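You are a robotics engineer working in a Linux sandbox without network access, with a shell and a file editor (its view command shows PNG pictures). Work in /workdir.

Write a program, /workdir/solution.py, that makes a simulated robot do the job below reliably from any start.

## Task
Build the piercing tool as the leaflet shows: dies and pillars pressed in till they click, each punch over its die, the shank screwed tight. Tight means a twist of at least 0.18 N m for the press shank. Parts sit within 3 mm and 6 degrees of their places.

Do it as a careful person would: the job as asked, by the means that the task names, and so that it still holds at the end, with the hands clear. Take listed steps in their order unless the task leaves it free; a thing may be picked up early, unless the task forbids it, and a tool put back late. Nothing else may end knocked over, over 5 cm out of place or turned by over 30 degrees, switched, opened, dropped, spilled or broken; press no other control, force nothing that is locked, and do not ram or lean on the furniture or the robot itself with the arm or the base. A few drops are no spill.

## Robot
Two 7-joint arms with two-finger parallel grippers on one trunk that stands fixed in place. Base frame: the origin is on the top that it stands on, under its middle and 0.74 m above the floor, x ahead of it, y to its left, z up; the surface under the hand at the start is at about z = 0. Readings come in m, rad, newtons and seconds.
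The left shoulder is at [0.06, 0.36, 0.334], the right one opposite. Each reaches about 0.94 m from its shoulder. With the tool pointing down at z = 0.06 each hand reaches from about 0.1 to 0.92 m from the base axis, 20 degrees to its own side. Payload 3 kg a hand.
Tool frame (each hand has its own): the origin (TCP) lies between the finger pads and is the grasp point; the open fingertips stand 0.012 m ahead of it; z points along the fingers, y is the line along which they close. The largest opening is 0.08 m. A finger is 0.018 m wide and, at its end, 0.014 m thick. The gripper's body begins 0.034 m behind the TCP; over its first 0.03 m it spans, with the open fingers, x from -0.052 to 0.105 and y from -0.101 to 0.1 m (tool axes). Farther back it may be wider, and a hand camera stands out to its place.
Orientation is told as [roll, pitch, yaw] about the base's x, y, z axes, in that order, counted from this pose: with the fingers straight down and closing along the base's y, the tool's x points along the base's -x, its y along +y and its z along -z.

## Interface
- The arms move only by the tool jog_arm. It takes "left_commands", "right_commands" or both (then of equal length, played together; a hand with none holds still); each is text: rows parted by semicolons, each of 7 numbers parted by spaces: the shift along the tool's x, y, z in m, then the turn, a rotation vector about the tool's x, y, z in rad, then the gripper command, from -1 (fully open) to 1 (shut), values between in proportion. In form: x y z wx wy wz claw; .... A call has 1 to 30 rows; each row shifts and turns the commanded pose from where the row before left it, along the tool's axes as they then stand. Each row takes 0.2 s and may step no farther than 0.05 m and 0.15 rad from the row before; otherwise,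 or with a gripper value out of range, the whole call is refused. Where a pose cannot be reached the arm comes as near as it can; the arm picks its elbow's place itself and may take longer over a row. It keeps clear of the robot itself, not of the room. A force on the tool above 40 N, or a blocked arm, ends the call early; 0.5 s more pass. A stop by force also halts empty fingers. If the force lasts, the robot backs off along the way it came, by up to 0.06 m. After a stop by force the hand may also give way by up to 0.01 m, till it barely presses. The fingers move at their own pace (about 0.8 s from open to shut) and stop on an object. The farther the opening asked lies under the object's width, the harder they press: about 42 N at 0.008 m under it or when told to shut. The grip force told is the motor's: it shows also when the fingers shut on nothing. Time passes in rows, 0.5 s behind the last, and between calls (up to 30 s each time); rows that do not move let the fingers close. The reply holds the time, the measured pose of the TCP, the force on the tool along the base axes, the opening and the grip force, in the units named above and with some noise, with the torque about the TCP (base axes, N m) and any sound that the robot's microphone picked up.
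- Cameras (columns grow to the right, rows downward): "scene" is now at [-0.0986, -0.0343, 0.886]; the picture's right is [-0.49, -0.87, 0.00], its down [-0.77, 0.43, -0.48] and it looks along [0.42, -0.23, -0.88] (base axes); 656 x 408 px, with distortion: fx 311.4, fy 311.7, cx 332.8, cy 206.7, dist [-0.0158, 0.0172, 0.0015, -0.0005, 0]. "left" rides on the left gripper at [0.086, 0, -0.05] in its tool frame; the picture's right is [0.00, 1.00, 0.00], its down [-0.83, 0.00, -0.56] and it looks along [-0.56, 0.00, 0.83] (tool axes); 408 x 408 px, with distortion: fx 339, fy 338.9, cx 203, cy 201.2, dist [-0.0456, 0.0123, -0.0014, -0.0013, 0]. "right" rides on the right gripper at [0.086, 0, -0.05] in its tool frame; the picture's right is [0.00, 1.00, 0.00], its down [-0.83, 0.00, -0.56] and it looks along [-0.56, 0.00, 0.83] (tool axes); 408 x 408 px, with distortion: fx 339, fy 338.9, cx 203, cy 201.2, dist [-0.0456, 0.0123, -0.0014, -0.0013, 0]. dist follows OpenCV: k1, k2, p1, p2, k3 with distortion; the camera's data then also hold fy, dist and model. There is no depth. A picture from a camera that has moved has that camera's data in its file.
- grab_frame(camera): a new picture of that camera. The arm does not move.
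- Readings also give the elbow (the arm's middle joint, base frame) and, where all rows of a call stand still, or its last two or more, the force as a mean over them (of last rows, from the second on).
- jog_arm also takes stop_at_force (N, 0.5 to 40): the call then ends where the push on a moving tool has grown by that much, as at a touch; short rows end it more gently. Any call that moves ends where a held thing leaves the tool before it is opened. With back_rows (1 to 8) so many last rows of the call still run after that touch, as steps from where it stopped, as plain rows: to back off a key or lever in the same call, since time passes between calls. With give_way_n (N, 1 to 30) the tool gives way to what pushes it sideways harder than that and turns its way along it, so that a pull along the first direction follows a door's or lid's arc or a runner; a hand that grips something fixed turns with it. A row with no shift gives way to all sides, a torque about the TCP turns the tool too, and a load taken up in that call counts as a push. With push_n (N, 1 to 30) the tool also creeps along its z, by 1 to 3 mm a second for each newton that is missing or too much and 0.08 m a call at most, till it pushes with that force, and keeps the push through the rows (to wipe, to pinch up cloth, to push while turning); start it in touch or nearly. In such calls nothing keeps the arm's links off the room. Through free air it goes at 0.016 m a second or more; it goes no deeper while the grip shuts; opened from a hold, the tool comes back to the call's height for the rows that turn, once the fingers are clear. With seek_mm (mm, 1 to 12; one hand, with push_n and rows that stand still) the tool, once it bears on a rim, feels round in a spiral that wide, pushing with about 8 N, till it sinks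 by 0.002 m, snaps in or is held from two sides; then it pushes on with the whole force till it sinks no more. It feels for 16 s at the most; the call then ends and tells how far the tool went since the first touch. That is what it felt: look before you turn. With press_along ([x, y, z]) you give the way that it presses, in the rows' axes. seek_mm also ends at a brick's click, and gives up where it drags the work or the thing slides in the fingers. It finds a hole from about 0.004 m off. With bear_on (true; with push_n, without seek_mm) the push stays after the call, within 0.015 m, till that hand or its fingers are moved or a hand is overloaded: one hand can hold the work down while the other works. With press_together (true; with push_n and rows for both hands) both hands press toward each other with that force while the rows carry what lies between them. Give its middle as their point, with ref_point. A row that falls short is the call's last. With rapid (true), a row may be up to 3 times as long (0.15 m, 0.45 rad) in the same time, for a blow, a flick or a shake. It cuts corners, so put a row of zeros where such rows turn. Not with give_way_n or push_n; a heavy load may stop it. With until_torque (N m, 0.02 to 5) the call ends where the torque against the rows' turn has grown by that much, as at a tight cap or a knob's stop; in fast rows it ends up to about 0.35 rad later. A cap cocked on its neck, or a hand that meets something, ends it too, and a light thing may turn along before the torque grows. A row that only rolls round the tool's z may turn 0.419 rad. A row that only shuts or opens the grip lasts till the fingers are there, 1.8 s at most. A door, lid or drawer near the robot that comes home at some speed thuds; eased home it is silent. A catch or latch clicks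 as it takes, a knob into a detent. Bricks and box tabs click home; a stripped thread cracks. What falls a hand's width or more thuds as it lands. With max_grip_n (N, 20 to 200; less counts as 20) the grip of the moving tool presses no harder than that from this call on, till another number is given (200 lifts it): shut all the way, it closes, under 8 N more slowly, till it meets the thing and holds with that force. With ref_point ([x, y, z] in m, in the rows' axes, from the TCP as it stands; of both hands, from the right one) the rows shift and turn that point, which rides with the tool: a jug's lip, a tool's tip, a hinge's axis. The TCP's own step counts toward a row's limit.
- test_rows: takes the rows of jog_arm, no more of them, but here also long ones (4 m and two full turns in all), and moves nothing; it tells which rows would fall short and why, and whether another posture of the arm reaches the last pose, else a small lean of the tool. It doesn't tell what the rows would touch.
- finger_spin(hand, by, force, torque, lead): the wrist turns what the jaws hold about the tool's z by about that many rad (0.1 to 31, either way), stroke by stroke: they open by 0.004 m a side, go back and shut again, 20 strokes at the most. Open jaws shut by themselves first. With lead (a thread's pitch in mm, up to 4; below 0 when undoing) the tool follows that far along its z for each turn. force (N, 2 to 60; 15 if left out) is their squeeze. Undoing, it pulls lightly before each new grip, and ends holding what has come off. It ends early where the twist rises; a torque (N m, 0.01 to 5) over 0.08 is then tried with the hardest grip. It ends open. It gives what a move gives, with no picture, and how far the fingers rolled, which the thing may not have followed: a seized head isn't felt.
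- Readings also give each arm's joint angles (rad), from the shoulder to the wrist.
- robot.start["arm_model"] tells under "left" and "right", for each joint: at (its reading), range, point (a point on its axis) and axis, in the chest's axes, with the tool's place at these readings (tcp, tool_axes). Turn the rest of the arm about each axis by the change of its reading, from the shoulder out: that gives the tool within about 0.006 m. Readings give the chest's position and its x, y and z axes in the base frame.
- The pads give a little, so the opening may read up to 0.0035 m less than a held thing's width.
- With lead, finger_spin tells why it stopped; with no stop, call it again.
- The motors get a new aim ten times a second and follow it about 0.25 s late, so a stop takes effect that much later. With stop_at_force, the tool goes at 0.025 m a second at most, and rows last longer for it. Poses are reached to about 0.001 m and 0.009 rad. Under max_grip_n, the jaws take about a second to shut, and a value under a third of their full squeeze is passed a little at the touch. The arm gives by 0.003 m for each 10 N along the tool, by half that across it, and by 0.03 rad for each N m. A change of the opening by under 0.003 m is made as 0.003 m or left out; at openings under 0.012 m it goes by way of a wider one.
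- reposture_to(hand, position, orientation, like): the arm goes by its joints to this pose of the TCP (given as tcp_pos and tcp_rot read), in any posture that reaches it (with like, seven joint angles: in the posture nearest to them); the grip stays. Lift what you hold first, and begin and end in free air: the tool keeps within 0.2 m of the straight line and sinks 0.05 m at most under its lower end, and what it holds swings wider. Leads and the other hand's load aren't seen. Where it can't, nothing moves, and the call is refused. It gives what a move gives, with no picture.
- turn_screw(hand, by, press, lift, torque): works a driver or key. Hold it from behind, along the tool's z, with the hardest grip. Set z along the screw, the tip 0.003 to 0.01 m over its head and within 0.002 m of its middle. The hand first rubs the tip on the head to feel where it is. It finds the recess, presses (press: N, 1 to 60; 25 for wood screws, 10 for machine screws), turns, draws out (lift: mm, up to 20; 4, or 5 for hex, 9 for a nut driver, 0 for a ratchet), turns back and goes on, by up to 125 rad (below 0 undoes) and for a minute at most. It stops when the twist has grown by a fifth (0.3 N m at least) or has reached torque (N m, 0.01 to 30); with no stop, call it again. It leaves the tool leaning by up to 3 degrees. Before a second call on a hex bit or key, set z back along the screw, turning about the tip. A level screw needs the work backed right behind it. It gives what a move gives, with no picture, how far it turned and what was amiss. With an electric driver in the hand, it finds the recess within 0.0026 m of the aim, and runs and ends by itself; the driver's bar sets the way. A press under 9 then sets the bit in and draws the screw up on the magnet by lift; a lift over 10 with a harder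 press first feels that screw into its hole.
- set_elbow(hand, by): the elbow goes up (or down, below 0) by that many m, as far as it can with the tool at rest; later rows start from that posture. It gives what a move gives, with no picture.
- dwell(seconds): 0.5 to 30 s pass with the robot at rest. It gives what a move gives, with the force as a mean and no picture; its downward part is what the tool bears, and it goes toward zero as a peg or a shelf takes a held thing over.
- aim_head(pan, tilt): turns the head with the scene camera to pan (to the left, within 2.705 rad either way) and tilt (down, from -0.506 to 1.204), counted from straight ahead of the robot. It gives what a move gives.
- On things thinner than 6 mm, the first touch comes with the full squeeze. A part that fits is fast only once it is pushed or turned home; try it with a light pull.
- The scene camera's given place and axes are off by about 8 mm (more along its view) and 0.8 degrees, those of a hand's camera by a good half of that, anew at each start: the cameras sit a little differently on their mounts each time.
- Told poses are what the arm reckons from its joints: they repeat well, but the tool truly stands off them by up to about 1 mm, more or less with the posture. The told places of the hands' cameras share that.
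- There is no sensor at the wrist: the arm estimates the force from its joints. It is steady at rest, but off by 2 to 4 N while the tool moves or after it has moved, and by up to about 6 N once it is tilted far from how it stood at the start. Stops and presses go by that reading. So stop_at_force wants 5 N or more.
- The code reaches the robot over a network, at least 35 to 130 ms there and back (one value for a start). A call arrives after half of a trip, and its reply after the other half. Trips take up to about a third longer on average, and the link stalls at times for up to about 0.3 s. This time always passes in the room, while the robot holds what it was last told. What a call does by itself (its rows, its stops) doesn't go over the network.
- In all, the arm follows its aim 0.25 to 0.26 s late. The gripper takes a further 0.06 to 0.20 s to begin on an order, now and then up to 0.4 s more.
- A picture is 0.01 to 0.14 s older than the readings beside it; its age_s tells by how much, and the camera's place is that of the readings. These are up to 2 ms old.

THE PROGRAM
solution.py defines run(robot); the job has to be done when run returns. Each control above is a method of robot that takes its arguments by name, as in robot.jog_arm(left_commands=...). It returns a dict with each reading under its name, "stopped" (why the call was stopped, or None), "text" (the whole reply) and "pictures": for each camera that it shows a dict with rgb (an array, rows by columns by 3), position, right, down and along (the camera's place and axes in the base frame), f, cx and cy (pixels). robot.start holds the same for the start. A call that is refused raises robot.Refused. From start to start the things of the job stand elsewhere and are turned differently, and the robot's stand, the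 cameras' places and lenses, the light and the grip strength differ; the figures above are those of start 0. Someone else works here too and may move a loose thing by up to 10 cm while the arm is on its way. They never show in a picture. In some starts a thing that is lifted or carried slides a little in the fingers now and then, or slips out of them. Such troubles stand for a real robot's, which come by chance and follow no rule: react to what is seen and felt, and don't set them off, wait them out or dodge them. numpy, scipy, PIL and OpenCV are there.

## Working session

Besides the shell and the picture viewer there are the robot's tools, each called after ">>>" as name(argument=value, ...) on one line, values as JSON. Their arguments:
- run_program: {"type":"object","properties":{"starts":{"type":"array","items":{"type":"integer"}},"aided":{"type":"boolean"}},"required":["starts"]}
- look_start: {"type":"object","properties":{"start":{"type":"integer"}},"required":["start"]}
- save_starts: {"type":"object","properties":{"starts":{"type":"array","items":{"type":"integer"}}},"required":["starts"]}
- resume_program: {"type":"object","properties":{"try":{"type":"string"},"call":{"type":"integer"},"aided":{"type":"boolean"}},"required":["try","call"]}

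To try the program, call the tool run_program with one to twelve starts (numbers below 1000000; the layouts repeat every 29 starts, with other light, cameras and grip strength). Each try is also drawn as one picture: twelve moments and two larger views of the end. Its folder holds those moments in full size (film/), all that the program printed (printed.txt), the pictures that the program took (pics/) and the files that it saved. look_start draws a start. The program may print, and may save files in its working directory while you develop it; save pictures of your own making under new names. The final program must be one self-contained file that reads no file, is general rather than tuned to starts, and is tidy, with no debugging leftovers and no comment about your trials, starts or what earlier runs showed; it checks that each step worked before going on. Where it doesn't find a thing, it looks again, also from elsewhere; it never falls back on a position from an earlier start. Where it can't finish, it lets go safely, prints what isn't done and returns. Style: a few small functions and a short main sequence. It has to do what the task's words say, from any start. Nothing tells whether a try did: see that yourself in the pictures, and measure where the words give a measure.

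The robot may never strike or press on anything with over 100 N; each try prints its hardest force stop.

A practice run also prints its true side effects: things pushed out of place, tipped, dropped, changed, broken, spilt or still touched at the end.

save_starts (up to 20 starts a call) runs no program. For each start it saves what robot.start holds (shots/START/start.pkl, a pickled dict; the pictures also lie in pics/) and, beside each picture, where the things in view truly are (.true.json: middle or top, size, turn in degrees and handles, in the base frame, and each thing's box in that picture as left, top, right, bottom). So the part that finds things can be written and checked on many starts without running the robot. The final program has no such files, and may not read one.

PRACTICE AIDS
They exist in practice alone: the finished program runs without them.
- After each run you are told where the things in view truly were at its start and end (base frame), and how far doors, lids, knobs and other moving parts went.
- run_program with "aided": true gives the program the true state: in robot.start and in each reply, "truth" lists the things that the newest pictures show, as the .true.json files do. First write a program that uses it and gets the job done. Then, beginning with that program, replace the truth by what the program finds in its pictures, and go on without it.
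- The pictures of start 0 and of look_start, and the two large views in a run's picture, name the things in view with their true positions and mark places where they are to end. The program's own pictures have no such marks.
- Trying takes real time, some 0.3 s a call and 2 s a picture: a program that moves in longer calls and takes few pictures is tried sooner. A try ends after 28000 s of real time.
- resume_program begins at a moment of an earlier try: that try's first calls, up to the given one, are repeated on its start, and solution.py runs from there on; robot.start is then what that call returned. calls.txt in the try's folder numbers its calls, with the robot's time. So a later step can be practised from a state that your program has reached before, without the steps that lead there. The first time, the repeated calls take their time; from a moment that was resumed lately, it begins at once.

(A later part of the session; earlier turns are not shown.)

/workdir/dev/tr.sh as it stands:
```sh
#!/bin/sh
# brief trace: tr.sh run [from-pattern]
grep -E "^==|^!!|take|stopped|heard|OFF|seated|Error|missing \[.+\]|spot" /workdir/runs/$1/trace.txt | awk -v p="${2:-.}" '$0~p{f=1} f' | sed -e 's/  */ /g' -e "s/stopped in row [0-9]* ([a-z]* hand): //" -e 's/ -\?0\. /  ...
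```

```bash
cd /workdir; awk '/== pillar -52/{f=1} f' runs/019_start6/trace.txt | head -150 | cut -c1-190
```

```text
== pillar -52 call 152 cpu56
    #153 jog l t290 [ 343.2 -243.8  135.2] F [-0.6 -1.1  1. ] w0.0 sl1.13 
    #154 jog r t290 [-415.  -583.9  520.8] F [ 0.5 -1.   1.6] w80.0 sl0.32 
  take left pillar [190.2  10.8   5. ] slant 0.00 cost 0.6+0.1
    #155 jog l t294 [ 343.7 -244.4  134.7] F [-0.9 -0.4  1.1] w30.1 sl1.13 
    #156 rep r t297 [-113.4 -855.3  521.3] F [-0.3  0.1  1.7] w80.0 sl1.00 
    #157 rep l t298 [ 228.1 -154.2  257.5] F [ 0.5 -1.5  0.3] w30.1 sl0.79 
    #158 rep l t300 [190.4  11.3 209.1] F [-0.8 -1.6  1.8] w30.1 sl0.28 
   spot v26 pillar 0.35 [-0.1  0.  -0.   0.   0.   0. ]
    #161 jog l t304 [190.3  10.8 122.9] F [-0.4 -1.6  0.8] w30.1 sl0.23 
   spot v27 pillar 0.45 [-0.1  0.   0.   0.   0.   0. ]
    #164 jog l t308 [190.7  11.2  88.3] F [ 0.5 -2.2  0.2] w30.1 sl0.25 
    #165 jog l t309 [190.7  11.2  88.3] F [ 0.4 -2.1  0.3] w15.5 sl0.25 
    #166 jog l t311 [190.2  11.1 112.2] F [ 0.3 -1.6 -0.4] w15.5 foot [189.8  11.2  28.9] sl0.24 
    #167 jog l t313 [190.1  11.2 209.2] F [-1.4 -2.3 -1. ] w15.5 foot [189.7  11.3 125.9] sl0.30 
    #168 rep r t315 [-372.  -658.4  521.4] F [ 1.1 -1.5  1.3] w80.0 sl0.43 
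    #169 rep l t318 [ 296.3 -196.4  209.3] F [-0.5  0.  -1.6] w15.5 foot [ 295.9 -196.2  126. ] sl1.05 
   spot v28 pillar 0.61 [ 0.1 -0.1  0.1 -2.4  0.   0. ]
   spot v28 pillar 0.61 [-0.  -0.1  0.2 -2.3  1.   0. ]
   spot v28 pillar 0.60 [-0.1 -0.1  0.2 -2.3  1.   0. ]
   spot v28 shoe 0.59 [-0.5 -0.   0.5  0.   0.  -0.7]
    #172 jog l t326 [ 295.8 -195.7  131.2] F [ 1.4 -1.8 -1.9] w15.5 foot [ 296.5 -195.8   47.9] sl0.01 
   spot v29 pillar 0.62 [-0.  -0.1  0.1 -3.5  2.2  0. ]
   spot v29 pillar 0.61 [-0.3 -0.   0.3 -2.8  5.   0. ]
   spot v29 pillar 0.61 [-0.4 -0.   0.4 -2.6  5.8  0. ]
   spot v29 shoe 0.68 [0.5 0.7 0.5 0.  0.  0.4]
    #175 jog l t329 [ 295.5 -195.7  130.7] F [ 1.4 -1.8 -1.5] w15.5 foot [ 296.2 -195.8   47.4] sl0.00 
   spot v30 pillar 0.60 [ 0.  -0.1  0.1 -3.5  2.   0. ]
   spot v30 pillar 0.60 [-0.2 -0.   0.3 -2.7  3.4  0. ]
   spot v30 pillar 0.60 [-0.3 -0.   0.4 -2.7  4.9  0. ]
   spot v30 shoe 0.68 [-0.1 -0.   0.5  0.   0.   0. ]
    #178 jog l t333 [ 295.5 -195.7  130.7] F [ 1.4 -1.6 -1.7] w15.5 foot [ 296.2 -195.8   47.4] sl0.00 
   spot v31 pillar 0.62 [-0.  -0.1  0.1 -3.7  1.9  0. ]
   spot v31 pillar 0.62 [-0.3 -0.1  0.4 -2.7  4.6  0. ]
   spot v31 pillar 0.62 [-0.4 -0.1  0.4 -2.8  5.6  0. ]
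   spot v31 shoe 0.69 [0.  0.  0.5 0.  0.  0.1]
    #181 jog l t336 [ 295.5 -195.7  130.7] F [ 1.4 -1.6 -1.8] w15.5 foot [ 296.2 -195.8   47.4] sl0.00 
    #182 jog l t337 [ 297.  -195.9  130.3] F [ 0.7 -2.1 -1.9] w15.5 foot [ 297.7 -196.    47. ] sl0.00 
    #183 jog l t343 [ 305.7 -188.9  112.7] F [-0.9 -1.6 -0.1] w15.5 foot [ 308.  -189.    29.4] sl0.00 
    #184 jog l t346 [ 315.7 -185.8  109.7] F [-0.3 -0.7 -0.4] w15.5 foot [ 318.4 -186.3   26.4] sl0.00 
    #185 jog l t347 [ 315.7 -185.7  106.9] F [-0.4 -0.4 -0.9] w15.5 foot [ 318.3 -185.8   23.6] sl0.10 
    #186 jog l t348 [ 315.7 -185.6  107.2] F [-0.4 -1.4  0.4] w15.5 foot [ 318.3 -185.9   23.9] sl0.01 
    #187 jog l t350 [ 315.6 -185.6  107.3] F [-1.  -1.  -0.6] w15.5 foot [ 318.2 -185.7   24. ] sl0.10 
    #188 jog l t350 [ 315.7 -185.6  107.3] F [-1.1 -0.8 -0.4] w15.5 foot [ 318.3 -185.7   24. ] sl0.10 
    #189 jog l t353 [ 309.6 -189.7  103.9] F [1.  0.2 2.6] w15.5 foot [ 312.2 -190.    20.6] sl0.04 {'stopped': 'stopped in row 12 (left hand): force'}
    #190 jog l t354 [ 310.  -189.6  103.9] F [-0.1  1.2  7.2] w15.5 foot [ 312.1 -189.6   20.6] sl0.12 
    #191 jog l t356 [ 311.  -188.9  103.8] F [-0.6 -1.1  7.3] w15.5 foot [ 312.7 -189.4   20.5] sl0.00 
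    #192 jog l t357 [ 311.1 -188.3  103.8] F [0.  0.2 7.3] w15.5 foot [ 313.1 -189.    20.5] sl0.11 
    #193 jog l t358 [ 311.  -188.5  103.8] F [-0.6 -1.3  7.3] w15.5 foot [ 313.  -189.1   20.5] sl0.11 
    #194 jog l t360 [ 308.4 -191.3  103.6] F [-0.4 -1.7  0.4] w15.5 foot [ 310.7 -191.9   20.3] sl0.02 {'stopped': 'stopped in row 8 (left hand): force'}
    #195 jog l t361 [ 308.7 -191.5  103.6] F [ 0.6 -0.7  5.8] w15.5 foot [ 310.9 -191.9   20.3] sl0.08 
    #196 jog l t363 [ 308.7 -191.4  103.6] F [-0.6 -1.2  4.6] w15.5 foot [ 310.5 -192.1   20.3] sl0.01 
    #197 jog l t364 [ 308.8 -191.7  103.6] F [-0.8 -1.2  5.2] w15.5 foot [ 310.6 -192.3   20.3] sl0.10 
    #198 jog l t364 [ 308.7 -191.4  103.6] F [ 0.8 -2.3  4.1] w15.5 foot [ 310.8 -192.1   20.3] sl0.11 
    #199 jog l t367 [ 308.7 -191.   122.5] F [ 0.6 -1.1 -0.9] w15.5 foot [ 310.8 -191.3   39.2] sl0.10 
   spot v32 pillar 0.43 [-0.3 -0.   0.9 -1.5 -7.5  0. ]
   spot v32 pillar 0.67 [ -0.7  -0.1   0.4  -0.7 -93.9   0. ]
   spot v32 pillar 0.67 [ -0.6  -0.1   0.3  -0.1 -95.2   0. ]
   spot v32 shoe 0.64 [ 0.1 -0.1  0.5 -0.   0.   0.9]
    #202 jog l t370 [ 305.3 -193.1  121.9] F [ 1.3 -1.6 -1. ] w15.5 foot [ 310.9 -189.    38.5] sl0.01 
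   spot v33 pillar 0.61 [-0.1 -0.   0.  -0.5 -1.1  0. ]
   spot v33 pillar 0.62 [-0.7 -0.   0.3 -0.2  2.9 -0. ]
   spot v33 pillar 0.61 [-0.6 -0.   0.3  0.3  2.5  0. ]
   spot v33 shoe 0.67 [ 0.1  0.1  0.6  0.   0.  -0.5]
    #205 jog l t373 [ 305.4 -193.2  122.1] F [ 1.4 -1.6 -1. ] w15.5 foot [ 311.  -189.1   38.7] sl0.01 
   spot v34 pillar 0.60 [-0.1 -0.   0.1 -0.  -1.2  0. ]
   spot v34 pillar 0.61 [-0.6 -0.   0.3 -0.2  2.7  0. ]
   spot v34 pillar 0.61 [-0.6 -0.   0.3 -0.3  2.7  0. ]
   spot v34 shoe 0.66 [0.  0.  0.6 0.  0.  0.1]
    #208 jog l t376 [ 305.4 -193.2  122.1] F [ 1.3 -1.6 -1. ] w15.5 foot [ 311.  -189.1   38.7] sl0.01 
   spot v35 pillar 0.61 [-0.1 -0.   0.  -0.1 -1.4 -0. ]
   spot v35 pillar 0.62 [-0.6 -0.   0.3 -0.2  2.3  0. ]
   spot v35 pillar 0.62 [-0.7 -0.   0.3 -0.1  2.9  0. ]
   spot v35 shoe 0.66 [0.  0.  0.6 0.  0.  0.1]
    #211 jog l t379 [ 305.4 -193.2  122.1] F [ 1.3 -1.6 -1.1] w15.5 foot [ 311.  -189.1   38.7] sl0.01 
    #212 jog l t380 [ 305.4 -193.2  122.1] F [ 1.4 -1.6 -1. ] w15.5 foot [ 311.  -189.1   38.7] sl0.01 
    #213 jog l t386 [ 331.4 -182.2  110.1] F [ 0.2 -2.8 -0.7] w15.5 foot [ 336.3 -179.3   26.6] sl0.00 
    #214 jog l t388 [ 334.8 -181.1  108.9] F [-0.5 -2.3 -1.4] w15.5 foot [ 339.2 -178.8   25.4] sl0.00 
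    #215 jog l t389 [ 334.6 -181.3  107.4] F [ 1.4 -1.9 -0.8] w15.5 foot [ 339.1 -178.9   23.9] sl0.10 
    #216 jog l t390 [ 334.7 -181.4  107.4] F [ 0.2 -3.6 -0.7] w15.5 foot [ 339.4 -179.4   23.9] sl0.00 
    #217 jog l t391 [ 335.1 -180.3  107. ] F [ 1.  -1.9 -0.8] w15.5 foot [ 339.7 -177.7   23.5] sl0.10 
    #218 jog l t392 [ 335.  -180.5  107. ] F [ 0.7 -1.5 -0.9] w15.5 foot [ 339.5 -178.1   23.5] sl0.10 
    #219 jog l t397 [ 322.2 -187.1  103.6] F [-0.9 -0.4  3.3] w15.5 foot [ 325.8 -185.5   20.1] sl0.01 {'stopped': 'stopped in row 20 (left hand): force'}
    #220 jog l t398 [ 322.3 -187.3  103.6] F [-1.8 -0.3  8. ] w15.5 foot [ 325.2 -185.7   20. ] sl0.10 
    #221 jog l t399 [ 322.6 -187.8  103.6] F [-1.1  0.3  8.4] w15.5 foot [ 325.7 -186.2   20. ] sl0.00 
    #222 jog l t400 [ 322.1 -187.1  103.4] F [ 0.  -0.4  8.8] w15.5 foot [ 325.1 -185.8   19.8] sl0.11 
    #223 jog l t401 [ 322.1 -187.2  103.4] F [ 0.3 -0.4  9.1] w15.5 foot [ 325.1 -185.9   19.8] sl0.11 
    #224 jog l t405 [ 312.9 -195.2  102.6] F [ 1.4 -0.9  1.1] w15.8 foot [ 316.1 -195.1   19. ] sl0.03 {'stopped': 'stopped in row 17 (left hand): force'}
    #225 jog l t406 [ 312.8 -195.7  102.6] F [ 0.1 -3.5  2.6] w15.8 foot [ 316.3 -195.6   19. ] sl0.14 
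    #226 jog l t408 [ 311.9 -195.2  102.4] F [-0.3  0.3  4.3] w15.8 foot [ 314.8 -194.9   18.8] sl0.00 
    #227 jog l t408 [ 312.5 -195.5  102.4] F [ 1.1 -2.   4.1] w15.8 foot [ 315.7 -195.4   18.8] sl0.11 
    #228 jog l t409 [ 312.5 -195.6  102.4] F [ 0.7 -2.   4.2] w15.8 foot [ 315.6 -195.7   18.8] sl0.10 
    #229 jog l t414 [ 288.8 -195.4   97.1] F [ 1.6 -3.8  6.5] w15.8 foot [ 293.  -195.6   13.6] sl0.01 
    #230 jog l t415 [ 290.2 -196.6   97. ] F [ 0.9 -5.4 10.9] w15.8 foot [ 293.9 -196.6   13.4] sl0.07 
    #231 jog l t416 [ 288.4 -196.4   96.8] F [-1.7 -2.4 11.5] w15.8 foot [ 292.  -196.1   13.2] sl0.01 
    #232 jog l t418 [ 289.9 -197.2   96.7] F [-0.8 -3.8  8.8] w15.8 foot [ 293.6 -197.2   13.1] sl0.12 
    #233 jog l t418 [ 289.7 -197.    96.6] F [-0.2 -3.5  8.6] w15.8 foot [ 293.4 -196.7   13. ] sl0.12 
    #234 jog l t420 [ 288.8 -197.1   95.7] F [-0.4 -2.1  0.6] w15.8 foot [ 291.2 -196.7   12.1] sl0.05 {'stopped': 'stopped in row 4 (left hand): force'}
    #235 jog l t421 [ 289.6 -198.    95.4] F [ 1.3 -2.6  3.6] w15.8 foot [ 292.7 -197.4   11.8] sl0.16 
    #236 jog l t422 [ 289.3 -196.8   95. ] F [ 0.7 -1.7  1.6] w15.8 foot [ 291.9 -196.5   11.4] sl0.01 
    #237 jog l t423 [ 289.7 -197.    94.8] F [-1.3 -0.6  1.9] w15.8 foot [ 292.5 -196.4   11.2] sl0.11 
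    #238 jog l t424 [ 289.1 -196.5   94.7] F [-1.6 -0.2  1.3] w15.8 foot [ 291.9 -195.9   11.1] sl0.11 
    #239 jog l t426 [ 291.8 -197.4   94.5] F [-0.6 -1.2  3.3] w15.8 foot [ 293.1 -196.8   10.9] sl0.01 
    #240 jog l t428 [ 291.8 -197.3   94.5] F [ 0.  -1.2  0.8] w23.6 foot [ 293.  -196.8   10.9] sl0.01 
    #241 jog l t430 [ 291.5 -197.1  113.4] F [-0.4 -1.1  0.6] w23.6 sl0.01 
    #242 jog l t431 [ 291.5 -197.1  146.8] F [ 0.3 -0.1  0.2] w23.6 sl0.01 
  >> press #242
    #243 jog l t433 [ 291.4 -197.2  146.5] F [ 0.3 -0.2  0.3] w0.0 sl0.01 
    #244 rep l t435 [ 212.8 -204.3  136.1] F [-0.9 -1.1 -0.9] w0.0 sl0.26 
    #245 rep l t436 [ 255.8 -257.1  210. ] F [-0.9 -2.9 -0.1] w0.0 sl0.44 
    #246 rep l t438 [ 296.  -196.4  140.7] F [ 0.4 -1.7  0.5] w0.0 sl0.55 
    #247 jog l t439 [ 296.3 -196.   124.1] F [-0.5 -2.2  0.6] w0.0 sl0.56 
    #248 jog l t443 [ 296.4 -196.4  107.2] F [-0.2 -0.6 -0.2] w0.0 sl0.57 
    #249 jog l t444 [ 296.7 -195.7  140. ] F [-0.2 -1.8  0.3] w0.0 sl0.55 
   spot v36 pillar 0.23 [  0.7  -0.1 -37.2   0.    0.    0. ]
  seated inf
!! #251 the pillar is not home
pillar: the pillar is not home
    #252 jog l t447 [ 296.6 -195.8  139.7] F [ 0.  -1.9  0.4] w0.0 sl0.55 
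    #253 jog r t448 [-371.5 -658.5  520.9] F [ 0.3 -0.9  1.1] w80.0 sl0.44 
  >> recover #253
   spot v37 pillar 0.15 [ 0.9 -0.1 16.5  0.   0.   0. ]
  seated inf
  >> search #255
    #256 rep l t451 [ 275.3 -158.1  309.7] F [ 1.1 -2.6  0.3] w0.0 sl0.55 
  find []
  missing ['pillar']
    #259 rep l t456 [639.  309.3 369.4] F [-0.4 -3.4 -0.4] w0.0 sl0.81 
    #260 rep l t459 [375.7 833.5 440.5] F [ 0.7 -2.4  0.3] w0.0 sl1.08 
    #261 rep l t462 [-175.2  829.6  520.8] F [-0.1 -1.6  1. ] w0.0 sl0.93 
    #262 rep r t465 [  82.9 -827.3  445.4] F [ 1.3 -0.6  2.5] w80.0 sl1.10 
    #263 rep r t468 [ 411.1 -553.1  375. ] F [0.9 0.4 1.6] w80.0 sl0.85 
    #264 rep r t470 [ 338.9 -196.6  308.5] F [0.3 0.1 0.8] w80.0 sl0.61 
  find []
  missing []
  take left pillar [190.2  10.8   5. ] slant 0.00 cost 0.8+0.2
    #267 jog l t476 [-176.1  828.8  521.3] F [ 0.1 -1.9  1.9] w30.1 sl0.93 
    #268 rep r t478 [ 391.9 -641.8  408.8] F [2.  1.1 1.1] w80.0 sl0.97 
    #269 rep r t482 [-113.8 -855.3  521.1] F [ 0.2 -1.   1.6] w80.0 sl1.07 
    #270 rep l t485 [512.4 448.7 442. ] F [ 1.1 -2.5  1.3] w30.1 sl0.84 
    #271 rep l t488 [190.3  11.2 208.9] F [-0.4 -0.4  2.1] w30.1 sl0.32 
   spot v40 pillar 0.22 [-21.7  -0.9   0.    0.    0.   -0. ]
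    #274 jog l t491 [190.3  11.3 208.9] F [-0.4 -0.4  1.9] w30.1 sl0.32 
  >> search #274
    #275 rep l t493 [113.1 -11.2 285.4] F [-0.2 -1.1 -0.7] w30.1 sl0.54 
    #276 rep l t495 [148.6 -19.  309.4] F [-0.8 -2.4 -0.3] w30.1 sl0.75 
  find []
  missing []
!! #278 the pillar is not where it was
pillar: the pillar is not where it was
```

```bash
cd /workdir; cat dev/tools.py; sh dev/tr.sh 019_start25 | grep -v -E "spot|OFF" | head -80
```

```text
import sys,pickle,json,glob,time; sys.path[:0]=['/workdir/dev','/workdir/tmp']
from lib import *
import lib
N={'die shoe':'shoe','black stripper plate':'stripper','blue die spring':'spring','orange punch plate':'punch plate','stripper collar':'collar','pillar and punch holder':'holder','guide pillar':'pillar','large die button':'large die','small die button':'small die','large piercing punch':'large punch','small piercing punch':'small punch','press shank':'shank'}
def overlay(v,things,scale=3,others=None):
    im=cv2.resize(v.rgb if hasattr(v,'rgb') else v.image.astype(np.uint8),None,fx=scale,fy=scale,interpolation=cv2.INTER_CUBIC)
    for t in things:
        p,_=edges(t,v.eye,things if others is None else others)
        if len(p):
            for u in v.project(apply(t.pose,p)):
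                if np.abs(u).max()<2000: cv2.circle(im,tuple(np.round(((u+.5)*scale-.5)*4).astype(int)),4,(255,0,255),-1,cv2.LINE_AA,2)
    return im
def crop(v,im,c,w,scale=3):
    u=((v.project(np.array(c))+.5)*scale).astype(int);im=cv2.copyMakeBorder(im,w,w,w,w,0);u=np.clip(u,0,int(408*scale))
    return im[u[1]:u[1]+2*w,u[0]:u[0]+2*w]
def save(name,ims,cols):
    ims=list(ims)
    while len(ims)%cols: ims.append(ims[0]*0)
    cv2.imwrite(name,np.vstack([np.hstack(ims[i:i+cols]) for i in range(0,len(ims),cols)])[...,::-1])
def true_things(truth):
    out=[]
    for t in truth:
        P=pose_of(t['centre'][:2]+[t['foot_top_z'][0]],rot_z(np.radians(t['yaw'])))
        if t['name'] in N and t['tilt']<5: out.append(Thing(N[t['name']],P))
    return out

class Stub:
    def __init__(s,**k): s.__dict__.update(k)
OFFSET=np.array([0,-.0423,-.0908])
def mkview(pic,tool,opening,mount):
    v=View(pic,Stub(mount=mount,pose=tool,opening=opening,camera=inv(pose_of(-OFFSET))));v.rgb=pic['rgb'];return v
def survey(s):
    d=pickle.load(open(f'/workdir/runs/007_start{s}/survey.pkl','rb'));M={'left':np.zeros(6),'right':np.zeros(6)};V=[]
    for w in d['views']:
        h,r=w['h'],w['read']
        V.append(mkview(w['pic'],pose_of(r[h+'_tcp_pos'],Rotation.from_euler('xyz',r[h+'_tcp_rot']).as_matrix()@DOWN),r[h+'_gripper_width'],M[h]))
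    return V,M,d['truth']
FRAME=[Thing("mast foot", np.eye(4)), Thing("mast", pose_of((-0.007, 0, 0.11), rot_y(-0.2)))]+[Thing('arm base',pose_of((.06,y,0))) for y in(.36,-.36)]
KINDS=[k for k in list(SHAPES)[:12] if k!='pillar']
def loadlog(d):
    L=pickle.load(open(f'/workdir/runs/{d}/log.pkl','rb'))
    for e in L:
        p=dict(e['pic']);p['rgb']=cv2.imdecode(p['rgb'],1)
        v=View(p,Stub(mount=e['mount'].copy(),pose=e['tool'],opening=e['opening'],camera=e['camera']));v.rgb=p['rgb'];e['v']=v
        e['T']=[Thing(*t) for t in e['things']];e['S']=[Thing(*t) for t in e['spots']];e['F']=[Thing(*t) for t in e['frame']]
    return L
def show(d,ids,out,cols=3,w=200,scale=3,centre=None):
    L=loadlog(d);ims=[]
    for i in ids:
        e=L[i];v=e['v'];im=overlay(v,e['S'] or e['T'],scale)
        im=crop(v,im,apply(e['tool'],[0,0,.015]) if centre is None else centre,w,scale) if w else im
        ims.append(cv2.putText(np.ascontiguousarray(im),str(i),(3,16),0,.6,(255,255,0),2))
    save(out,ims,cols)
np.set_printoptions(suppress=True,linewidth=200,precision=4)
def loadstate(folder,key):
    st=pickle.loads(pickle.load(open(f'/workdir/runs/{folder}/states.pkl','rb'))[key]);rig=Rig.__new__(Rig)
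    rig.things=[Thing(*t) for t in st['things']];rig.frame=[Thing(*t) for t in st['frame']];rig.built=[rig.things[i] for i in st['built']];vars(rig).update(st['rest']);rig.arms=[];rig.tried=[];rig.last=st['last']
    for d in st['arms']:
        a=Arm.__new__(Arm);vars(a).update(d);a.load=a.load and Thing(*a.load);rig.arms.append(a)
    return rig
 missing ['collar']
 missing ['collar']
== large die -16 call 92 cpu33
 take left large die [262.5 75.1 0 ] slant -0.25 cost 2.2+0.8
 #168 jog l t303 [ 257.7 -381. 40.3] F [-0.6 0.7 1.2] w22.8 foot [ 257.7 -381.2 18.7] sl0.73 {'stopped': 'force'}
 #173 jog l t309 [ 257.6 -380.4 39.2] F [0.5 1.7 0.8] w22.8 foot [ 257.5 -380.5 17.6] sl0.73 {'stopped': 'force'}
!! #183 reposture_to was refused: it found no way there; nothing moved
!! #184 reposture_to was refused: it found no way there; nothing moved
!! #185 reposture_to was refused: it found no way there; nothing moved
!! #185 reposture_to was refused: it found no way there; nothing moved
!! #186 reposture_to was refused: it found no way there; nothing moved
 #189 jog l t338 [ 256.5 -382.3 41.8] F [0.6 0.5 1.4] w0.0 sl0.52 {'stopped': 'force'}
 #194 jog l t342 [ 256.2 -382. 40.5] F [-1.5 3.2 29.2] w0.0 sl0.54 {'heard': 'snap'}
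== small die 16 call 195 cpu48
 take left small die [184. 111.8 0 ] slant -0.50 cost 3.2+0.5
!! #198 reposture_to was refused: it found no way there; nothing moved
!! #198 reposture_to was refused: it found no way there; nothing moved
!! #198 reposture_to was refused: it found no way there; nothing moved
 #199 jog r t356 [-361.6 -669.4 520.9] F [0.9 2.6 0.5] w80.1 sl0.41 {'stopped': 'the arm was blocked (arm near the other arm)'}
!! #199 the right arm did not get through
 take left small die [184. 111.8 0 ] slant -0.25 cost 2.7+1.9
!! #201 reposture_to was refused: it found no way there; nothing moved
!! #201 reposture_to was refused: it found no way there; nothing moved
!! #201 reposture_to was refused: it found no way there; nothing moved
 #202 jog r t362 [-357.3 -673.9 520.8] F [-0.5 -0.7 0.6] w80.1 sl0.42 {'stopped': 'the arm was blocked (arm near the other arm)'}
!! #202 the right arm did not get through
 take left small die [184. 111.8 0 ] slant -0.50 cost 4.6+0.5
!! #204 reposture_to was refused: it found no way there; nothing moved
!! #204 reposture_to was refused: it found no way there; nothing moved
!! #204 reposture_to was refused: it found no way there; nothing moved
 #205 jog r t367 [-357.3 -673.9 520.8] F [0.4 0.9 0.1] w80.1 sl0.42 {'stopped': 'the arm was blocked (arm near the other arm)'}
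!! #205 the right arm did not get through
 take left small die [184. 111.8 0 ] slant -0.25 cost 3.6+1.9
!! #207 reposture_to was refused: it found no way there; nothing moved
!! #207 reposture_to was refused: it found no way there; nothing moved
!! #207 reposture_to was refused: it found no way there; nothing moved
 #208 jog r t372 [-357.3 -673.9 520.7] F [ 0.2 1.9 -2.8] w80.1 sl0.42 {'stopped': 'the arm was blocked (arm near the other arm)'}
!! #208 the right arm did not get through
 take left small die [184. 111.8 0 ] slant 0.75 cost 4.3+1.5
!! #210 reposture_to was refused: it found no way there; nothing moved
!! #210 reposture_to was refused: it found no way there; nothing moved
!! #210 reposture_to was refused: it found no way there; nothing moved
 #211 jog r t377 [-357.3 -673.9 520.7] F [ 0.3 1.9 -2.7] w80.1 sl0.42 {'stopped': 'the arm was blocked (arm near the other arm)'}
!! #211 the right arm did not get through
 take left small die [184. 111.8 0 ] slant -0.25 cost 3.9+1.9
!! #213 reposture_to was refused: it found no way there; nothing moved
!! #213 reposture_to was refused: it found no way there; nothing moved
!! #213 reposture_to was refused: it found no way there; nothing moved
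 #214 jog r t381 [-357.3 -673.9 520.7] F [ 0 1.8 -2.8] w80.1 sl0.42 {'stopped': 'the arm was blocked (arm near the other arm)'}
!! #214 the right arm did not get through
 take left small die [184. 111.8 0 ] slant 0.75 cost 4.5+1.5
!! #216 reposture_to was refused: it found no way there; nothing moved
!! #216 reposture_to was refused: it found no way there; nothing moved
!! #216 reposture_to was refused: it found no way there; nothing moved
 #217 jog r t386 [-357.3 -673.9 520.7] F [ 0.3 1.9 -2.8] w80.1 sl0.42 {'stopped': 'the arm was blocked (arm near the other arm)'}
!! #217 the right arm did not get through
 take left small die [184. 111.8 0 ] slant -0.50 cost 6.0+0.5
!! #219 reposture_to was refused: it found no way there; nothing moved
!! #219 reposture_to was refused: it found no way there; nothing moved
!! #219 reposture_to was refused: it found no way there; nothing moved
 #220 jog r t392 [-355.4 -675. 520.8] F [ 3. 0.6 -2.7] w80.1 sl0.43 {'stopped': 'the arm was blocked (arm near the other arm)'}
!! #220 the right arm did not get through
 take right small die [184. 111.8 0 ] slant 1.00 cost 5.6+0.9
 #270 jog r t487 [ 229. -396.8 43.1] F [-1.1 2.2 -1.3] w16.2 foot [ 229.1 -397.3 17.5] sl0.23 {'stopped': 'force'}
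 #275 jog r t492 [ 228.6 -397.6 42.1] F [-2.4 2.9 1.5] w16.2 foot [ 228.8 -398.1 16.5] sl0.23 {'stopped': 'force'}
 #287 jog r t507 [ 228.4 -396.1 42.2] F [-1. 0.2 1.2] w16.2 foot [ 228.5 -397.1 16. ] sl0.20 {'stopped': 'force'}
!! #306 reposture_to was refused: it found no way there; nothing moved
!! #307 reposture_to was refused: it found no way there; nothing moved
!! #308 reposture_to was refused: it found no way there; nothing moved
!! #310 the left arm did not get through
!! #313 reposture_to was refused: it found no way there; nothing moved
!! #314 reposture_to was refused: it found no way there; nothing moved
!! #314 reposture_to was refused: it found no way there; nothing moved
!! #315 reposture_to was refused: it found no way there; nothing moved
!! #315 reposture_to was refused: it found no way there; nothing moved
!! #316 reposture_to was refused: it found no way there; nothing moved
!! #317 the left arm did not get through
!! #317 the small die could not be built in
```

```bash
cd /workdir; sh dev/tr.sh 019_start12 | grep -v -E "spot|OFF|'force'" | head -120
```

```text
== large die -16 call 50 cpu31
 take right large die [212.4 137.9 0 ] slant 0.25 cost 1.3+1.2
 #109 jog l t204 [ 344.4 -252. 40.4] F [-3.5 6.1 25.3] w0.0 sl0.93 {'heard': 'snap'}
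== small die 16 call 110 cpu41
 take left small die [ 281.2 -118.7 0 ] slant 0.00 cost 0.1+1.4
 #161 jog l t284 [ 365.2 -276. 40.4] F [-4.1 5.7 19.2] w0.0 sl0.85 {'heard': 'snap'}
== pillar -52 call 162 cpu48
 take left pillar [149.6 -85. 5. ] slant 0.00 cost 0.9+0.1
 #198 jog l t350 [ 320.5 -227.1 110.4] F [-2.9 4.9 20.8] w0.0 sl0.72 {'heard': 'snap'}
== pillar 52 call 199 cpu55
 take left pillar [118.7 -43.2 5. ] slant 0.50 cost 3.6+0.1
 #235 jog l t415 [ 390.5 -304.1 110.4] F [-2.1 4.8 19. ] w0.0 sl0.69 {'heard': 'snap'}
== collar -52 call 236 cpu59
 take left collar [ 333.4 -369.6 0 ] slant 0.00 cost 0.1+0.5
 seated -0.1
== collar 52 call 265 cpu66
 take right collar [ 366.3 -495.6 0 ] slant 0.25 cost 1.8+0.9
 seated -0.5
== stripper 0 call 298 cpu73
 take right stripper [ 245.6 -408.4 0 ] slant 0.75 cost 6.1+4.4
 take right stripper [ 360. -480. 0.] slant 0.25 cost 1.9+2.1
 seated -0.3
== spring -52 call 348 cpu85
 take left spring [ 481.9 -132. 0 ] slant 0.00 cost 1.5+0.6
 seated -0.0
== spring 52 call 462 cpu98
 take right spring [ 540.7 -429.2 0 ] slant 0.00 cost 0.2+1.6
 seated -0.5
== punch plate 0 call 511 cpu102
 take right punch plate [ 534.6 -284.3 0 ] slant 0.00 cost 0.2+1.6
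 seated -0.1
== large punch -16 call 537 cpu108
 take left large punch [ 65.5 -207.3 0 ] slant -0.50 cost 4.8+0.7
!! #543 reposture_to was refused: it found no way there; nothing moved
!! #544 reposture_to was refused: it found no way there; nothing moved
!! #545 reposture_to was refused: it found no way there; nothing moved
!! #546 reposture_to was refused: it found no way there; nothing moved
 #550 jog l t914 [ 65.8 -207.4 167.3] F [-2.7 2.4 0.8] w34.7 sl0.55 {'stopped': "the arm was blocked (arm near the robot's body)"}
 #553 jog l t917 [ 64.6 -207.4 158.4] F [-2. 1.2 0.6] w34.7 sl0.52 {'stopped': "the arm was blocked (arm near the robot's body)"}
!! #554 the fingers missed the large punch
 take left large punch [ 66.2 -207.5 0 ] slant -0.25 cost 5.2+0.5
!! #567 reposture_to was refused: it found no way there; nothing moved
!! #568 reposture_to was refused: it found no way there; nothing moved
!! #569 reposture_to was refused: it found no way there; nothing moved
!! #570 reposture_to was refused: it found no way there; nothing moved
 seated 0.6
== small punch 16 call 595 cpu114
 take left small punch [ 370.8 -130.7 0 ] slant 0.00 cost 0.1+0.3
 seated inf
!! #666 the small punch is not home
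 missing ['small punch']
 missing ['small punch']
 missing ['small punch']
 missing ['small punch']
 missing ['small punch']
!! #754 the small punch is nowhere to be seen
 missing ['small punch']
 missing ['small punch']
 missing ['small punch']
 missing ['small punch']
 missing ['small punch']
!! #838 the small punch is nowhere to be seen
 missing ['small punch']
 missing ['small punch']
 missing ['small punch']
 missing ['small punch']
 missing ['small punch']
!! #922 the small punch is nowhere to be seen
 missing ['small punch']
 missing ['small punch']
 missing ['small punch']
 missing ['small punch']
 missing ['small punch']
!! #1006 the small punch is nowhere to be seen
 missing ['small punch']
 missing ['small punch']
 missing ['small punch']
 missing ['small punch']
 missing ['small punch']
!! #1090 the small punch is nowhere to be seen
 missing ['small punch']
 missing ['small punch']
 missing ['small punch']
 missing ['small punch']
 missing ['small punch']
!! #1174 the small punch is nowhere to be seen
 missing ['small punch']
 missing ['small punch']
 missing ['small punch']
 missing ['small punch']
 missing ['small punch']
!! #1258 the small punch is nowhere to be seen
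 missing ['small punch']
 missing ['small punch']
 missing ['small punch']
 missing ['small punch']
 missing ['small punch']
!! #1342 the small punch is nowhere to be seen
 missing ['small punch']
 missing ['small punch']
 missing ['small punch']
 missing ['small punch']
 missing ['small punch']
!! #1426 the small punch is nowhere to be seen
!! #1426 the small punch could not be built in
```

```bash
cd /workdir; sh dev/tr.sh 019_start27 | grep -v -E "spot|OFF" | head -120
```

```text
== large die -16 call 50 cpu37
 take left large die [326.3 -80.3 0 ] slant 0.00 cost 0.3+1.6
 #105 jog l t201 [ 332.7 -259. 41.8] F [0.8 0.1 0.6] w0.0 sl0.92 {'stopped': 'force'}
 #109 jog l t204 [ 332.5 -258.6 40.6] F [-0.9 6.2 24.9] w0.0 sl0.92 {'heard': 'snap'}
== small die 16 call 110 cpu44
 take left small die [ 448.2 -242. 0 ] slant 0.00 cost 0.1+1.4
 #141 jog l t259 [ 355. -282. 41.7] F [0.6 2.6 0.4] w0.0 sl0.83 {'stopped': 'force'}
 #144 jog l t262 [ 355. -281.9 40.6] F [-0.1 6.1 18.2] w0.0 sl0.83 {'heard': 'snap'}
== pillar -52 call 145 cpu48
 take left pillar [ 151.6 -134.8 5. ] slant 0.00 cost 0.1+0.1
 #177 jog l t321 [ 306.6 -233. 111.6] F [1.7 3.4 0.7] w0.0 sl1.13 {'stopped': 'force'}
 #181 jog l t324 [ 306.5 -233.8 110.8] F [ 1.8 1.4 -0.1] w0.7 sl1.13 {'stopped': 'the force on the tool passed its limit at 40 N (the readings are fro
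== pillar 52 call 182 cpu54
 take left pillar [123.4 -91.1 5. ] slant 0.00 cost 1.4+0.1
!! #195 the fingers missed the pillar
 take left pillar [123.4 -91.1 5. ] slant 0.00 cost 1.6+0.2
 #226 jog l t400 [ 380.9 -307.7 112. ] F [0.9 0.1 0 ] w0.0 sl0.78 {'stopped': 'force'}
 #230 jog l t403 [ 381.3 -308.5 110.8] F [-1.1 5.4 24.4] w0.0 sl0.79 {'heard': 'snap'}
== collar -52 call 231 cpu60
 take left collar [ 457.2 -315. 0 ] slant 0.00 cost 0.1+0.5
 seated 0.3
== collar 52 call 260 cpu69
 take right collar [ 573.6 -315.5 0 ] slant 0.00 cost 0.2+1.8
 seated -0.9
== stripper 0 call 312 cpu79
 take right stripper [ 458.6 -497.2 0 ] slant 0.00 cost 0.3+2.5
 seated 0.0
== spring -52 call 339 cpu84
 take left spring [ 451.7 -109.5 0 ] slant 0.00 cost 1.1+0.7
 seated -0.2
== spring 52 call 372 cpu90
 take left spring [ 233. -284.2 0 ] slant 0.00 cost 1.5+0.5
 #403 jog l t705 [ 380.5 -304.1 107. ] F [ 1.3 -2.9 1.6] w24.8 foot [ 380.4 -303.3 83. ] sl0.01 {'stopped': 'force'}
 #413 jog l t721 [ 380.5 -304.6 105.9] F [0.5 2.2 0.8] w24.8 foot [ 380.3 -304.1 81.9] sl0.02 {'stopped': 'force'}
 seated 0.1
== punch plate 0 call 422 cpu100
 take right punch plate [ 378.1 -438.4 0 ] slant 0.25 cost 1.9+1.1
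 seated 0.1
== large punch -16 call 455 cpu107
 take left large punch [ 407.2 -143.3 0 ] slant 0.00 cost 0.2+0.4
 #481 jog l t835 [ 333.1 -259.3 118.5] F [-1. 0.6 -0.3] w19.1 foot [ 333.3 -259.2 55.1] sl1.03 {'stopped': 'force'}
 #486 jog l t840 [ 333.2 -259.1 118.4] F [ 0.5 0.2 -0.9] w19.1 foot [ 333.8 -259.1 55. ] sl1.03 {'stopped': 'force'}
 seated -0.0
== small punch 16 call 495 cpu110
 take right small punch [77.7 78.5 0 ] slant 0.75 cost 4.9+0.4
 #527 jog r t912 [ 356.9 -282.2 113.7] F [0.6 1.6 6.7] w14.9 foot [ 357.5 -282.3 46.7] sl0.53 {'stopped': 'force'}
 #532 jog r t917 [ 356.7 -281.7 113. ] F [1.3 1.6 2.2] w14.9 foot [ 357.4 -281.8 46. ] sl0.53 {'stopped': 'force'}
 #535 jog r t920 [ 357.2 -282.2 111.6] F [1.7 2.8 1.8] w14.9 foot [ 357.7 -282.5 44.6] sl0.52 {'stopped': 'the force on the tool passed its limit at 4
 #537 jog r t925 [ 356.8 -283.7 108.3] F [ 1.4 -1.2 0.9] w14.9 foot [ 356.6 -284.1 41.3] sl0.27 {'stopped': 'force'}
 seated -2.5
== shank 0 call 546 cpu114
 take left shank [ 257.2 -391.9 0 ] slant 0.00 cost 0.9+0.3
!! #554 reposture_to was refused: it found no way there; nothing moved
!! #555 reposture_to was refused: it found no way there; nothing moved
!! #556 reposture_to was refused: it found no way there; nothing moved
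 #589 jog l t1010 [ 344. -272.8 132.5] F [-1. -0.2 -0.4] w24.8 foot [ 344.6 -273.5 105.9] sl0.92 {'stopped': 'force'}
 #605 fin l t1137 [ 342.9 -269.9 123.4] F [ 0 -0.4 -0.5] w38.6 foot [ 343.6 -270.3 96.8] sl0.92 {'stopped': 'the twist at the wrist rose to the torque
 #606 fin l t1149 [ 342.9 -269.9 123.3] F [-0.6 0.2 -1. ] w38.3 foot [ 343.6 -270.3 96.7] sl0.91 {'stopped': 'the twist at the wrist rose to the torqu
 seated -0.7
```

```bash
cd /workdir; awk '/== small punch/{f=1} f' runs/019_start12/trace.txt | head -100 | cut -c1-150 | sed -e 's/  */ /g'
```

```text
== small punch 16 call 595 cpu114
 #596 jog l t982 [ 341.8 -251.8 157.9] F [-1.9 2.1 -1.3] w28.1 sl1.02 
 #597 jog r t983 [-414.2 -584.8 520.3] F [-0.3 0.8 0. ] w15.8 sl0.48 
 take left small punch [ 370.8 -130.7 0. ] slant 0.00 cost 0.1+0.3
 #598 jog l t985 [ 341.8 -251.8 157.9] F [-1.8 2.1 -1.3] w31.0 sl1.02 
 #599 rep l t986 [ 370.7 -130.3 188.7] F [-0.9 -0.1 0.7] w31.0 sl0.94 
 spot v80 small punch 0.40 [ 0.3 -0.3 0. 0. 0. -0. ]
 #602 jog l t990 [ 371.1 -131.7 86.4] F [-1.5 1.2 0. ] w31.0 sl0.94 
 spot v81 small punch 0.42 [ 0.5 -0.1 -0. 0. 0. 0. ]
 #605 jog l t993 [ 371.7 -131.6 63.7] F [-2.3 0.2 2. ] w31.0 sl0.95 
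 #606 jog l t994 [ 371.7 -131.7 63.7] F [-2.3 0.1 1.9] w14.9 sl0.95 
 #607 jog l t996 [ 371.8 -131. 88.2] F [-1.5 0.7 -2.3] w14.9 foot [ 371.9 -130.8 24.5] sl0.94 
 #608 jog l t998 [ 371.6 -131.1 188.2] F [-1.2 1.1 -0.4] w14.9 foot [ 371.7 -130.9 124.5] sl0.95 
 #609 rep l t999 [ 498.3 -112.1 280.4] F [-0.4 1.1 0.8] w14.9 foot [ 502.7 -117.5 217.1] sl1.17 
 #610 rep l t1001 [ 365.3 -275. 188.3] F [-0.3 0.5 0.6] w14.9 foot [ 365.4 -275. 124.6] sl0.98 
 spot v82 small punch 0.56 [-0. -0. 0. 2.9 -3.5 0. ]
 spot v82 small punch 0.58 [ 0.1 -0. -0. 3. -11.2 0. ]
 spot v82 small punch 0.57 [ 0.1 -0. -0. 2.9 -11.6 -0. ]
 spot v82 punch plate 0.62 [ 0.9 0. 1.2 0. 0. -1.2]
 #613 jog l t1010 [ 364.5 -275.9 173.6] F [ 0.1 1.5 -0.1] w14.9 foot [ 363.9 -276.3 109.9] sl0.01 
 #614 jog l t1010 [ 365.1 -274.9 173.2] F [-1.3 -0.3 0.3] w14.9 foot [ 364.5 -275.3 109.5] sl0.01 
 spot v83 small punch 0.70 [-0.2 -0. 0. -0.1 -8.2 0. ]
 spot v83 small punch 0.70 [ 0. -0. -0.1 0.1 -12.9 0. ]
 spot v83 small punch 0.70 [ 0.1 -0. -0.1 0.1 -13.6 0. ]
 spot v83 punch plate 0.69 [-0.8 -0.6 0.1 0. 0. -2.2]
 #617 jog l t1013 [ 365.1 -274.9 173.2] F [-1.3 -0.3 0.2] w14.9 foot [ 364.4 -275.3 109.5] sl0.01 
 spot v84 small punch 0.71 [-0.2 -0. 0. 0.4 -8.5 0. ]
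 spot v84 small punch 0.72 [ 0. -0. -0.1 0.6 -13.1 0. ]
 spot v84 small punch 0.72 [ 0. -0. -0.1 0.6 -13.4 0. ]
 spot v84 punch plate 0.69 [-0. -0. 0.1 0. 0. -0. ]
 #620 jog l t1016 [ 365.1 -274.9 173.2] F [-1.1 -0.3 0.3] w14.9 foot [ 364.4 -275.3 109.5] sl0.01 
 spot v85 small punch 0.72 [-0.2 -0. 0. 0.6 -8.4 0. ]
 spot v85 small punch 0.73 [ -0. -0. -0.1 0.7 -12.7 0. ]
 spot v85 small punch 0.73 [ 0. -0. -0.1 0.7 -13.4 0. ]
 spot v85 punch plate 0.69 [-0. 0. 0.1 0. 0. 0. ]
 #623 jog l t1018 [ 365.1 -274.9 173.2] F [-1.2 -0.3 0.3] w14.9 foot [ 364.4 -275.3 109.5] sl0.01 
 #624 jog l t1019 [ 365.1 -274.9 173.2] F [-1.3 -0.3 0.2] w14.9 foot [ 364.4 -275.3 109.5] sl0.01 
 #625 jog l t1026 [ 375.4 -260.8 161.1] F [-0.8 0.8 0.4] w14.9 foot [ 376. -261.5 97.4] sl-0.00 
 #626 jog l t1032 [ 385.2 -247.7 150.4] F [-1.4 0.4 0.8] w14.9 foot [ 386.9 -248.9 86.7] sl0.00 
 #627 jog l t1034 [ 388.9 -244.5 148.6] F [-1.6 -0.3 1. ] w14.9 foot [ 391.2 -245.9 85. ] sl-0.00 
 #628 jog l t1035 [ 389.8 -244.4 146.7] F [-1.7 0.5 0.1] w14.9 foot [ 392.2 -245.9 83.1] sl0.10 
 #629 jog l t1037 [ 389. -244.2 146.2] F [-0.3 0.3 0.2] w14.9 foot [ 391.2 -246. 82.6] sl0.00 
 #630 jog l t1038 [ 389.3 -244.1 146. ] F [-1.2 0.9 0. ] w14.9 foot [ 391.7 -245.5 82.4] sl0.10 
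 #631 jog l t1038 [ 389.2 -244. 146. ] F [-1.2 0.9 0. ] w14.9 foot [ 391.6 -245.4 82.4] sl0.10 
 #632 jog l t1045 [ 386.9 -245.3 136.4] F [-1.3 1.4 -0.4] w14.9 foot [ 389.9 -247.2 72.8] sl0.00 
 #633 jog l t1051 [ 393.1 -240. 133.4] F [-1.6 1.3 0. ] w14.9 foot [ 397.6 -242.6 69.9] sl0.00 
 #634 jog l t1052 [ 393. -240.1 131.4] F [-0.3 1.1 0.8] w14.9 foot [ 398.2 -242.4 68. ] sl0.11 
 #635 jog l t1053 [ 392.8 -240.1 131.1] F [-1.2 1.1 0.2] w14.9 foot [ 397.7 -243. 67.7] sl0.01 
 #636 jog l t1054 [ 392.8 -240.3 130.6] F [-1.6 0.2 0.3] w14.9 foot [ 398. -242.7 67.2] sl0.10 
 #637 jog l t1055 [ 392.6 -240.3 130.5] F [-1.6 0.2 0.3] w14.9 foot [ 397.8 -242.7 67.1] sl0.10 
 #638 jog l t1060 [ 393.1 -241.8 127.1] F [-1.7 0. 0.4] w14.9 foot [ 398.3 -245.2 63.7] sl0.00 
 #639 jog l t1066 [ 391.8 -240.9 124.9] F [-1.4 0.7 1.3] w14.9 foot [ 398.2 -244.8 61.6] sl0.01 
 #640 jog l t1067 [ 392.3 -240.3 123.8] F [-0.6 -0.2 0.1] w14.9 foot [ 399.1 -243.5 60.5] sl0.10 
 #641 jog l t1068 [ 392.2 -240.2 123.4] F [-0.5 1.4 1.2] w14.9 foot [ 398.6 -244.1 60.1] sl0.01 
 #642 jog l t1069 [ 392. -240.4 123.2] F [-0.1 0.8 1. ] w14.9 foot [ 398.8 -243.7 59.9] sl0.10 
 #643 jog l t1070 [ 392. -240.4 123.2] F [-0.1 0.9 1. ] w14.9 foot [ 398.7 -243.7 59.9] sl0.10 
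 #644 jog l t1076 [ 386.3 -243.6 120.6] F [-1. 0.3 0.9] w14.9 foot [ 393. -247.4 57.4] sl0.01 
 #645 jog l t1081 [ 382.5 -242.8 120. ] F [0.1 0.6 0.2] w14.9 foot [ 390.2 -246.9 56.9] sl0.01 
 #646 jog l t1082 [ 382.5 -243. 117.9] F [ 0.4 -0.4 1.3] w14.9 foot [ 390.5 -246.5 54.8] sl0.10 
 #647 jog l t1083 [ 382.7 -242.8 117.6] F [-0.2 0.1 0.6] w14.9 foot [ 390.3 -247. 54.5] sl0.00 
 #648 jog l t1084 [ 383.2 -243. 118.7] F [-1. -0.1 0.2] w14.9 foot [ 391.2 -246.4 55.6] sl0.10 
 #649 jog l t1085 [ 383.2 -243. 118.6] F [-1.1 -0.1 0.2] w14.9 foot [ 391.2 -246.4 55.5] sl0.10 
 #650 jog l t1092 [ 376.5 -244.3 115.7] F [-0.4 -0.5 -0.2] w14.9 foot [ 384.5 -248.7 52.7] sl0.00 
 #651 jog l t1094 [ 372.5 -243.8 116.3] F [-0.4 0.6 0.3] w14.9 foot [ 380.8 -248.8 53.3] sl0.00 
 #652 jog l t1095 [ 373.1 -244. 113.5] F [-0.8 -0.2 1.4] w14.9 foot [ 382.4 -248.2 50.6] sl0.11 
 #653 jog l t1097 [ 373.2 -244.5 113.3] F [-0.9 0.8 2.2] w14.9 foot [ 382. -249.6 50.4] sl0.01 
 #654 jog l t1098 [ 372.6 -244.2 113.6] F [-0.5 -0.4 0.4] w14.9 foot [ 381.8 -248.5 50.7] sl0.10 
 #655 jog l t1098 [ 372.7 -244.2 113.5] F [-0.5 -0.4 0.4] w14.9 foot [ 381.9 -248.5 50.6] sl0.10 
 #656 jog l t1100 [ 372.5 -248.6 114.1] F [-1.3 1.5 0.4] w14.9 foot [ 380.3 -252.8 51. ] sl0.00 
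 #657 jog l t1102 [ 373.7 -247.6 114.9] F [-1.3 0.7 -0.1] w14.9 foot [ 382.1 -252. 51.9] sl0.01 
 #658 jog l t1103 [ 373.4 -247.7 113.1] F [-1.1 0.4 1.3] w14.9 foot [ 382.2 -251.2 50.1] sl0.10 
 #659 jog l t1104 [ 371.6 -245.8 114.4] F [-0.2 0.1 0.8] w14.9 foot [ 380.5 -251. 51.5] sl0.01 
 #660 jog l t1105 [ 371.6 -246. 114.3] F [-0.5 1.3 0.2] w14.9 foot [ 381.1 -250.3 51.5] sl0.11 
 #661 jog l t1106 [ 371.6 -246. 114.3] F [-0.4 1.3 0.2] w14.9 foot [ 381. -250.2 51.4] sl0.11 
 #662 jog l t1107 [ 371.6 -246. 114.3] F [-0.4 1.3 0.5] w23.8 foot [ 381. -250.2 51.4] sl0.11 
 #663 jog l t1109 [ 371.8 -245.1 134. ] F [-1.9 0.3 -0.4] w23.8 sl0.10 
 #664 jog l t1110 [ 371.8 -245.1 153.7] F [-0.5 0.8 -0.9] w23.8 sl0.09 
 spot v86 small punch 0.12 [-2.7 0.6 -5.1 0. 0. -0. ]
 seated inf
!! #666 the small punch is not home
small punch: the small punch is not home
 #667 jog l t1112 [ 371.6 -245.2 153.7] F [-0.7 0.8 -0.9] w23.8 sl0.09 
 #668 jog r t1112 [-414. -585. 520.1] F [-1.6 0.8 -0.6] w15.8 sl0.48 
 >> recover #668
 >> search #668
 #669 rep l t1114 [ 306.5 -269.2 203.5] F [ 0.4 -0.6 0.4] w23.8 sl0.29 
 #670 rep l t1116 [ 349.4 -207.8 309.9] F [-2.1 0.7 0.1] w23.8 sl0.75 
 find []
 missing ['small punch']
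 #673 rep l t1120 [689.4 354.7 369.1] F [-0.5 -1.3 1. ] w23.8 sl0.98 {'OFF': ([0.1, 0.04, -0.08, 2.05, -0.14, 0.66, -1.94], [-0.14, 0.04, 0.17, 2.
 #674 rep l t1123 [350.5 875.9 441.9] F [0.7 0.5 0.5] w23.8 sl1.16 
 #675 rep l t1126 [-205.5 812.7 520.6] F [0.3 0.9 0.3] w23.8 sl0.85 
 #676 rep r t1128 [ -2.9 -841.9 442. ] F [ 0. -0.2 -0.3] w15.8 sl1.16 
 #677 rep r t1130 [ 393.5 -637.1 370.7] F [-1.4 0.2 0.1] w15.8 sl0.97 
 #678 rep r t1133 [ 414.4 -245.6 308.8] F [ 0. -0.7 0.5] w15.8 sl0.79 
 find []
 missing ['small punch']
 #681 rep r t1137 [ 392.8 -640.4 370.1] F [-1. 0.8 0.4] w15.8 sl0.97 
 #682 rep r t1140 [ -2.6 -842.1 440.9] F [ 0.7 0.9 -1.6] w15.8 sl1.16 
 #683 rep r t1142 [-414.1 -583.9 521. ] F [ 0.5 0.4 -0.3] w15.8 sl0.27 
```

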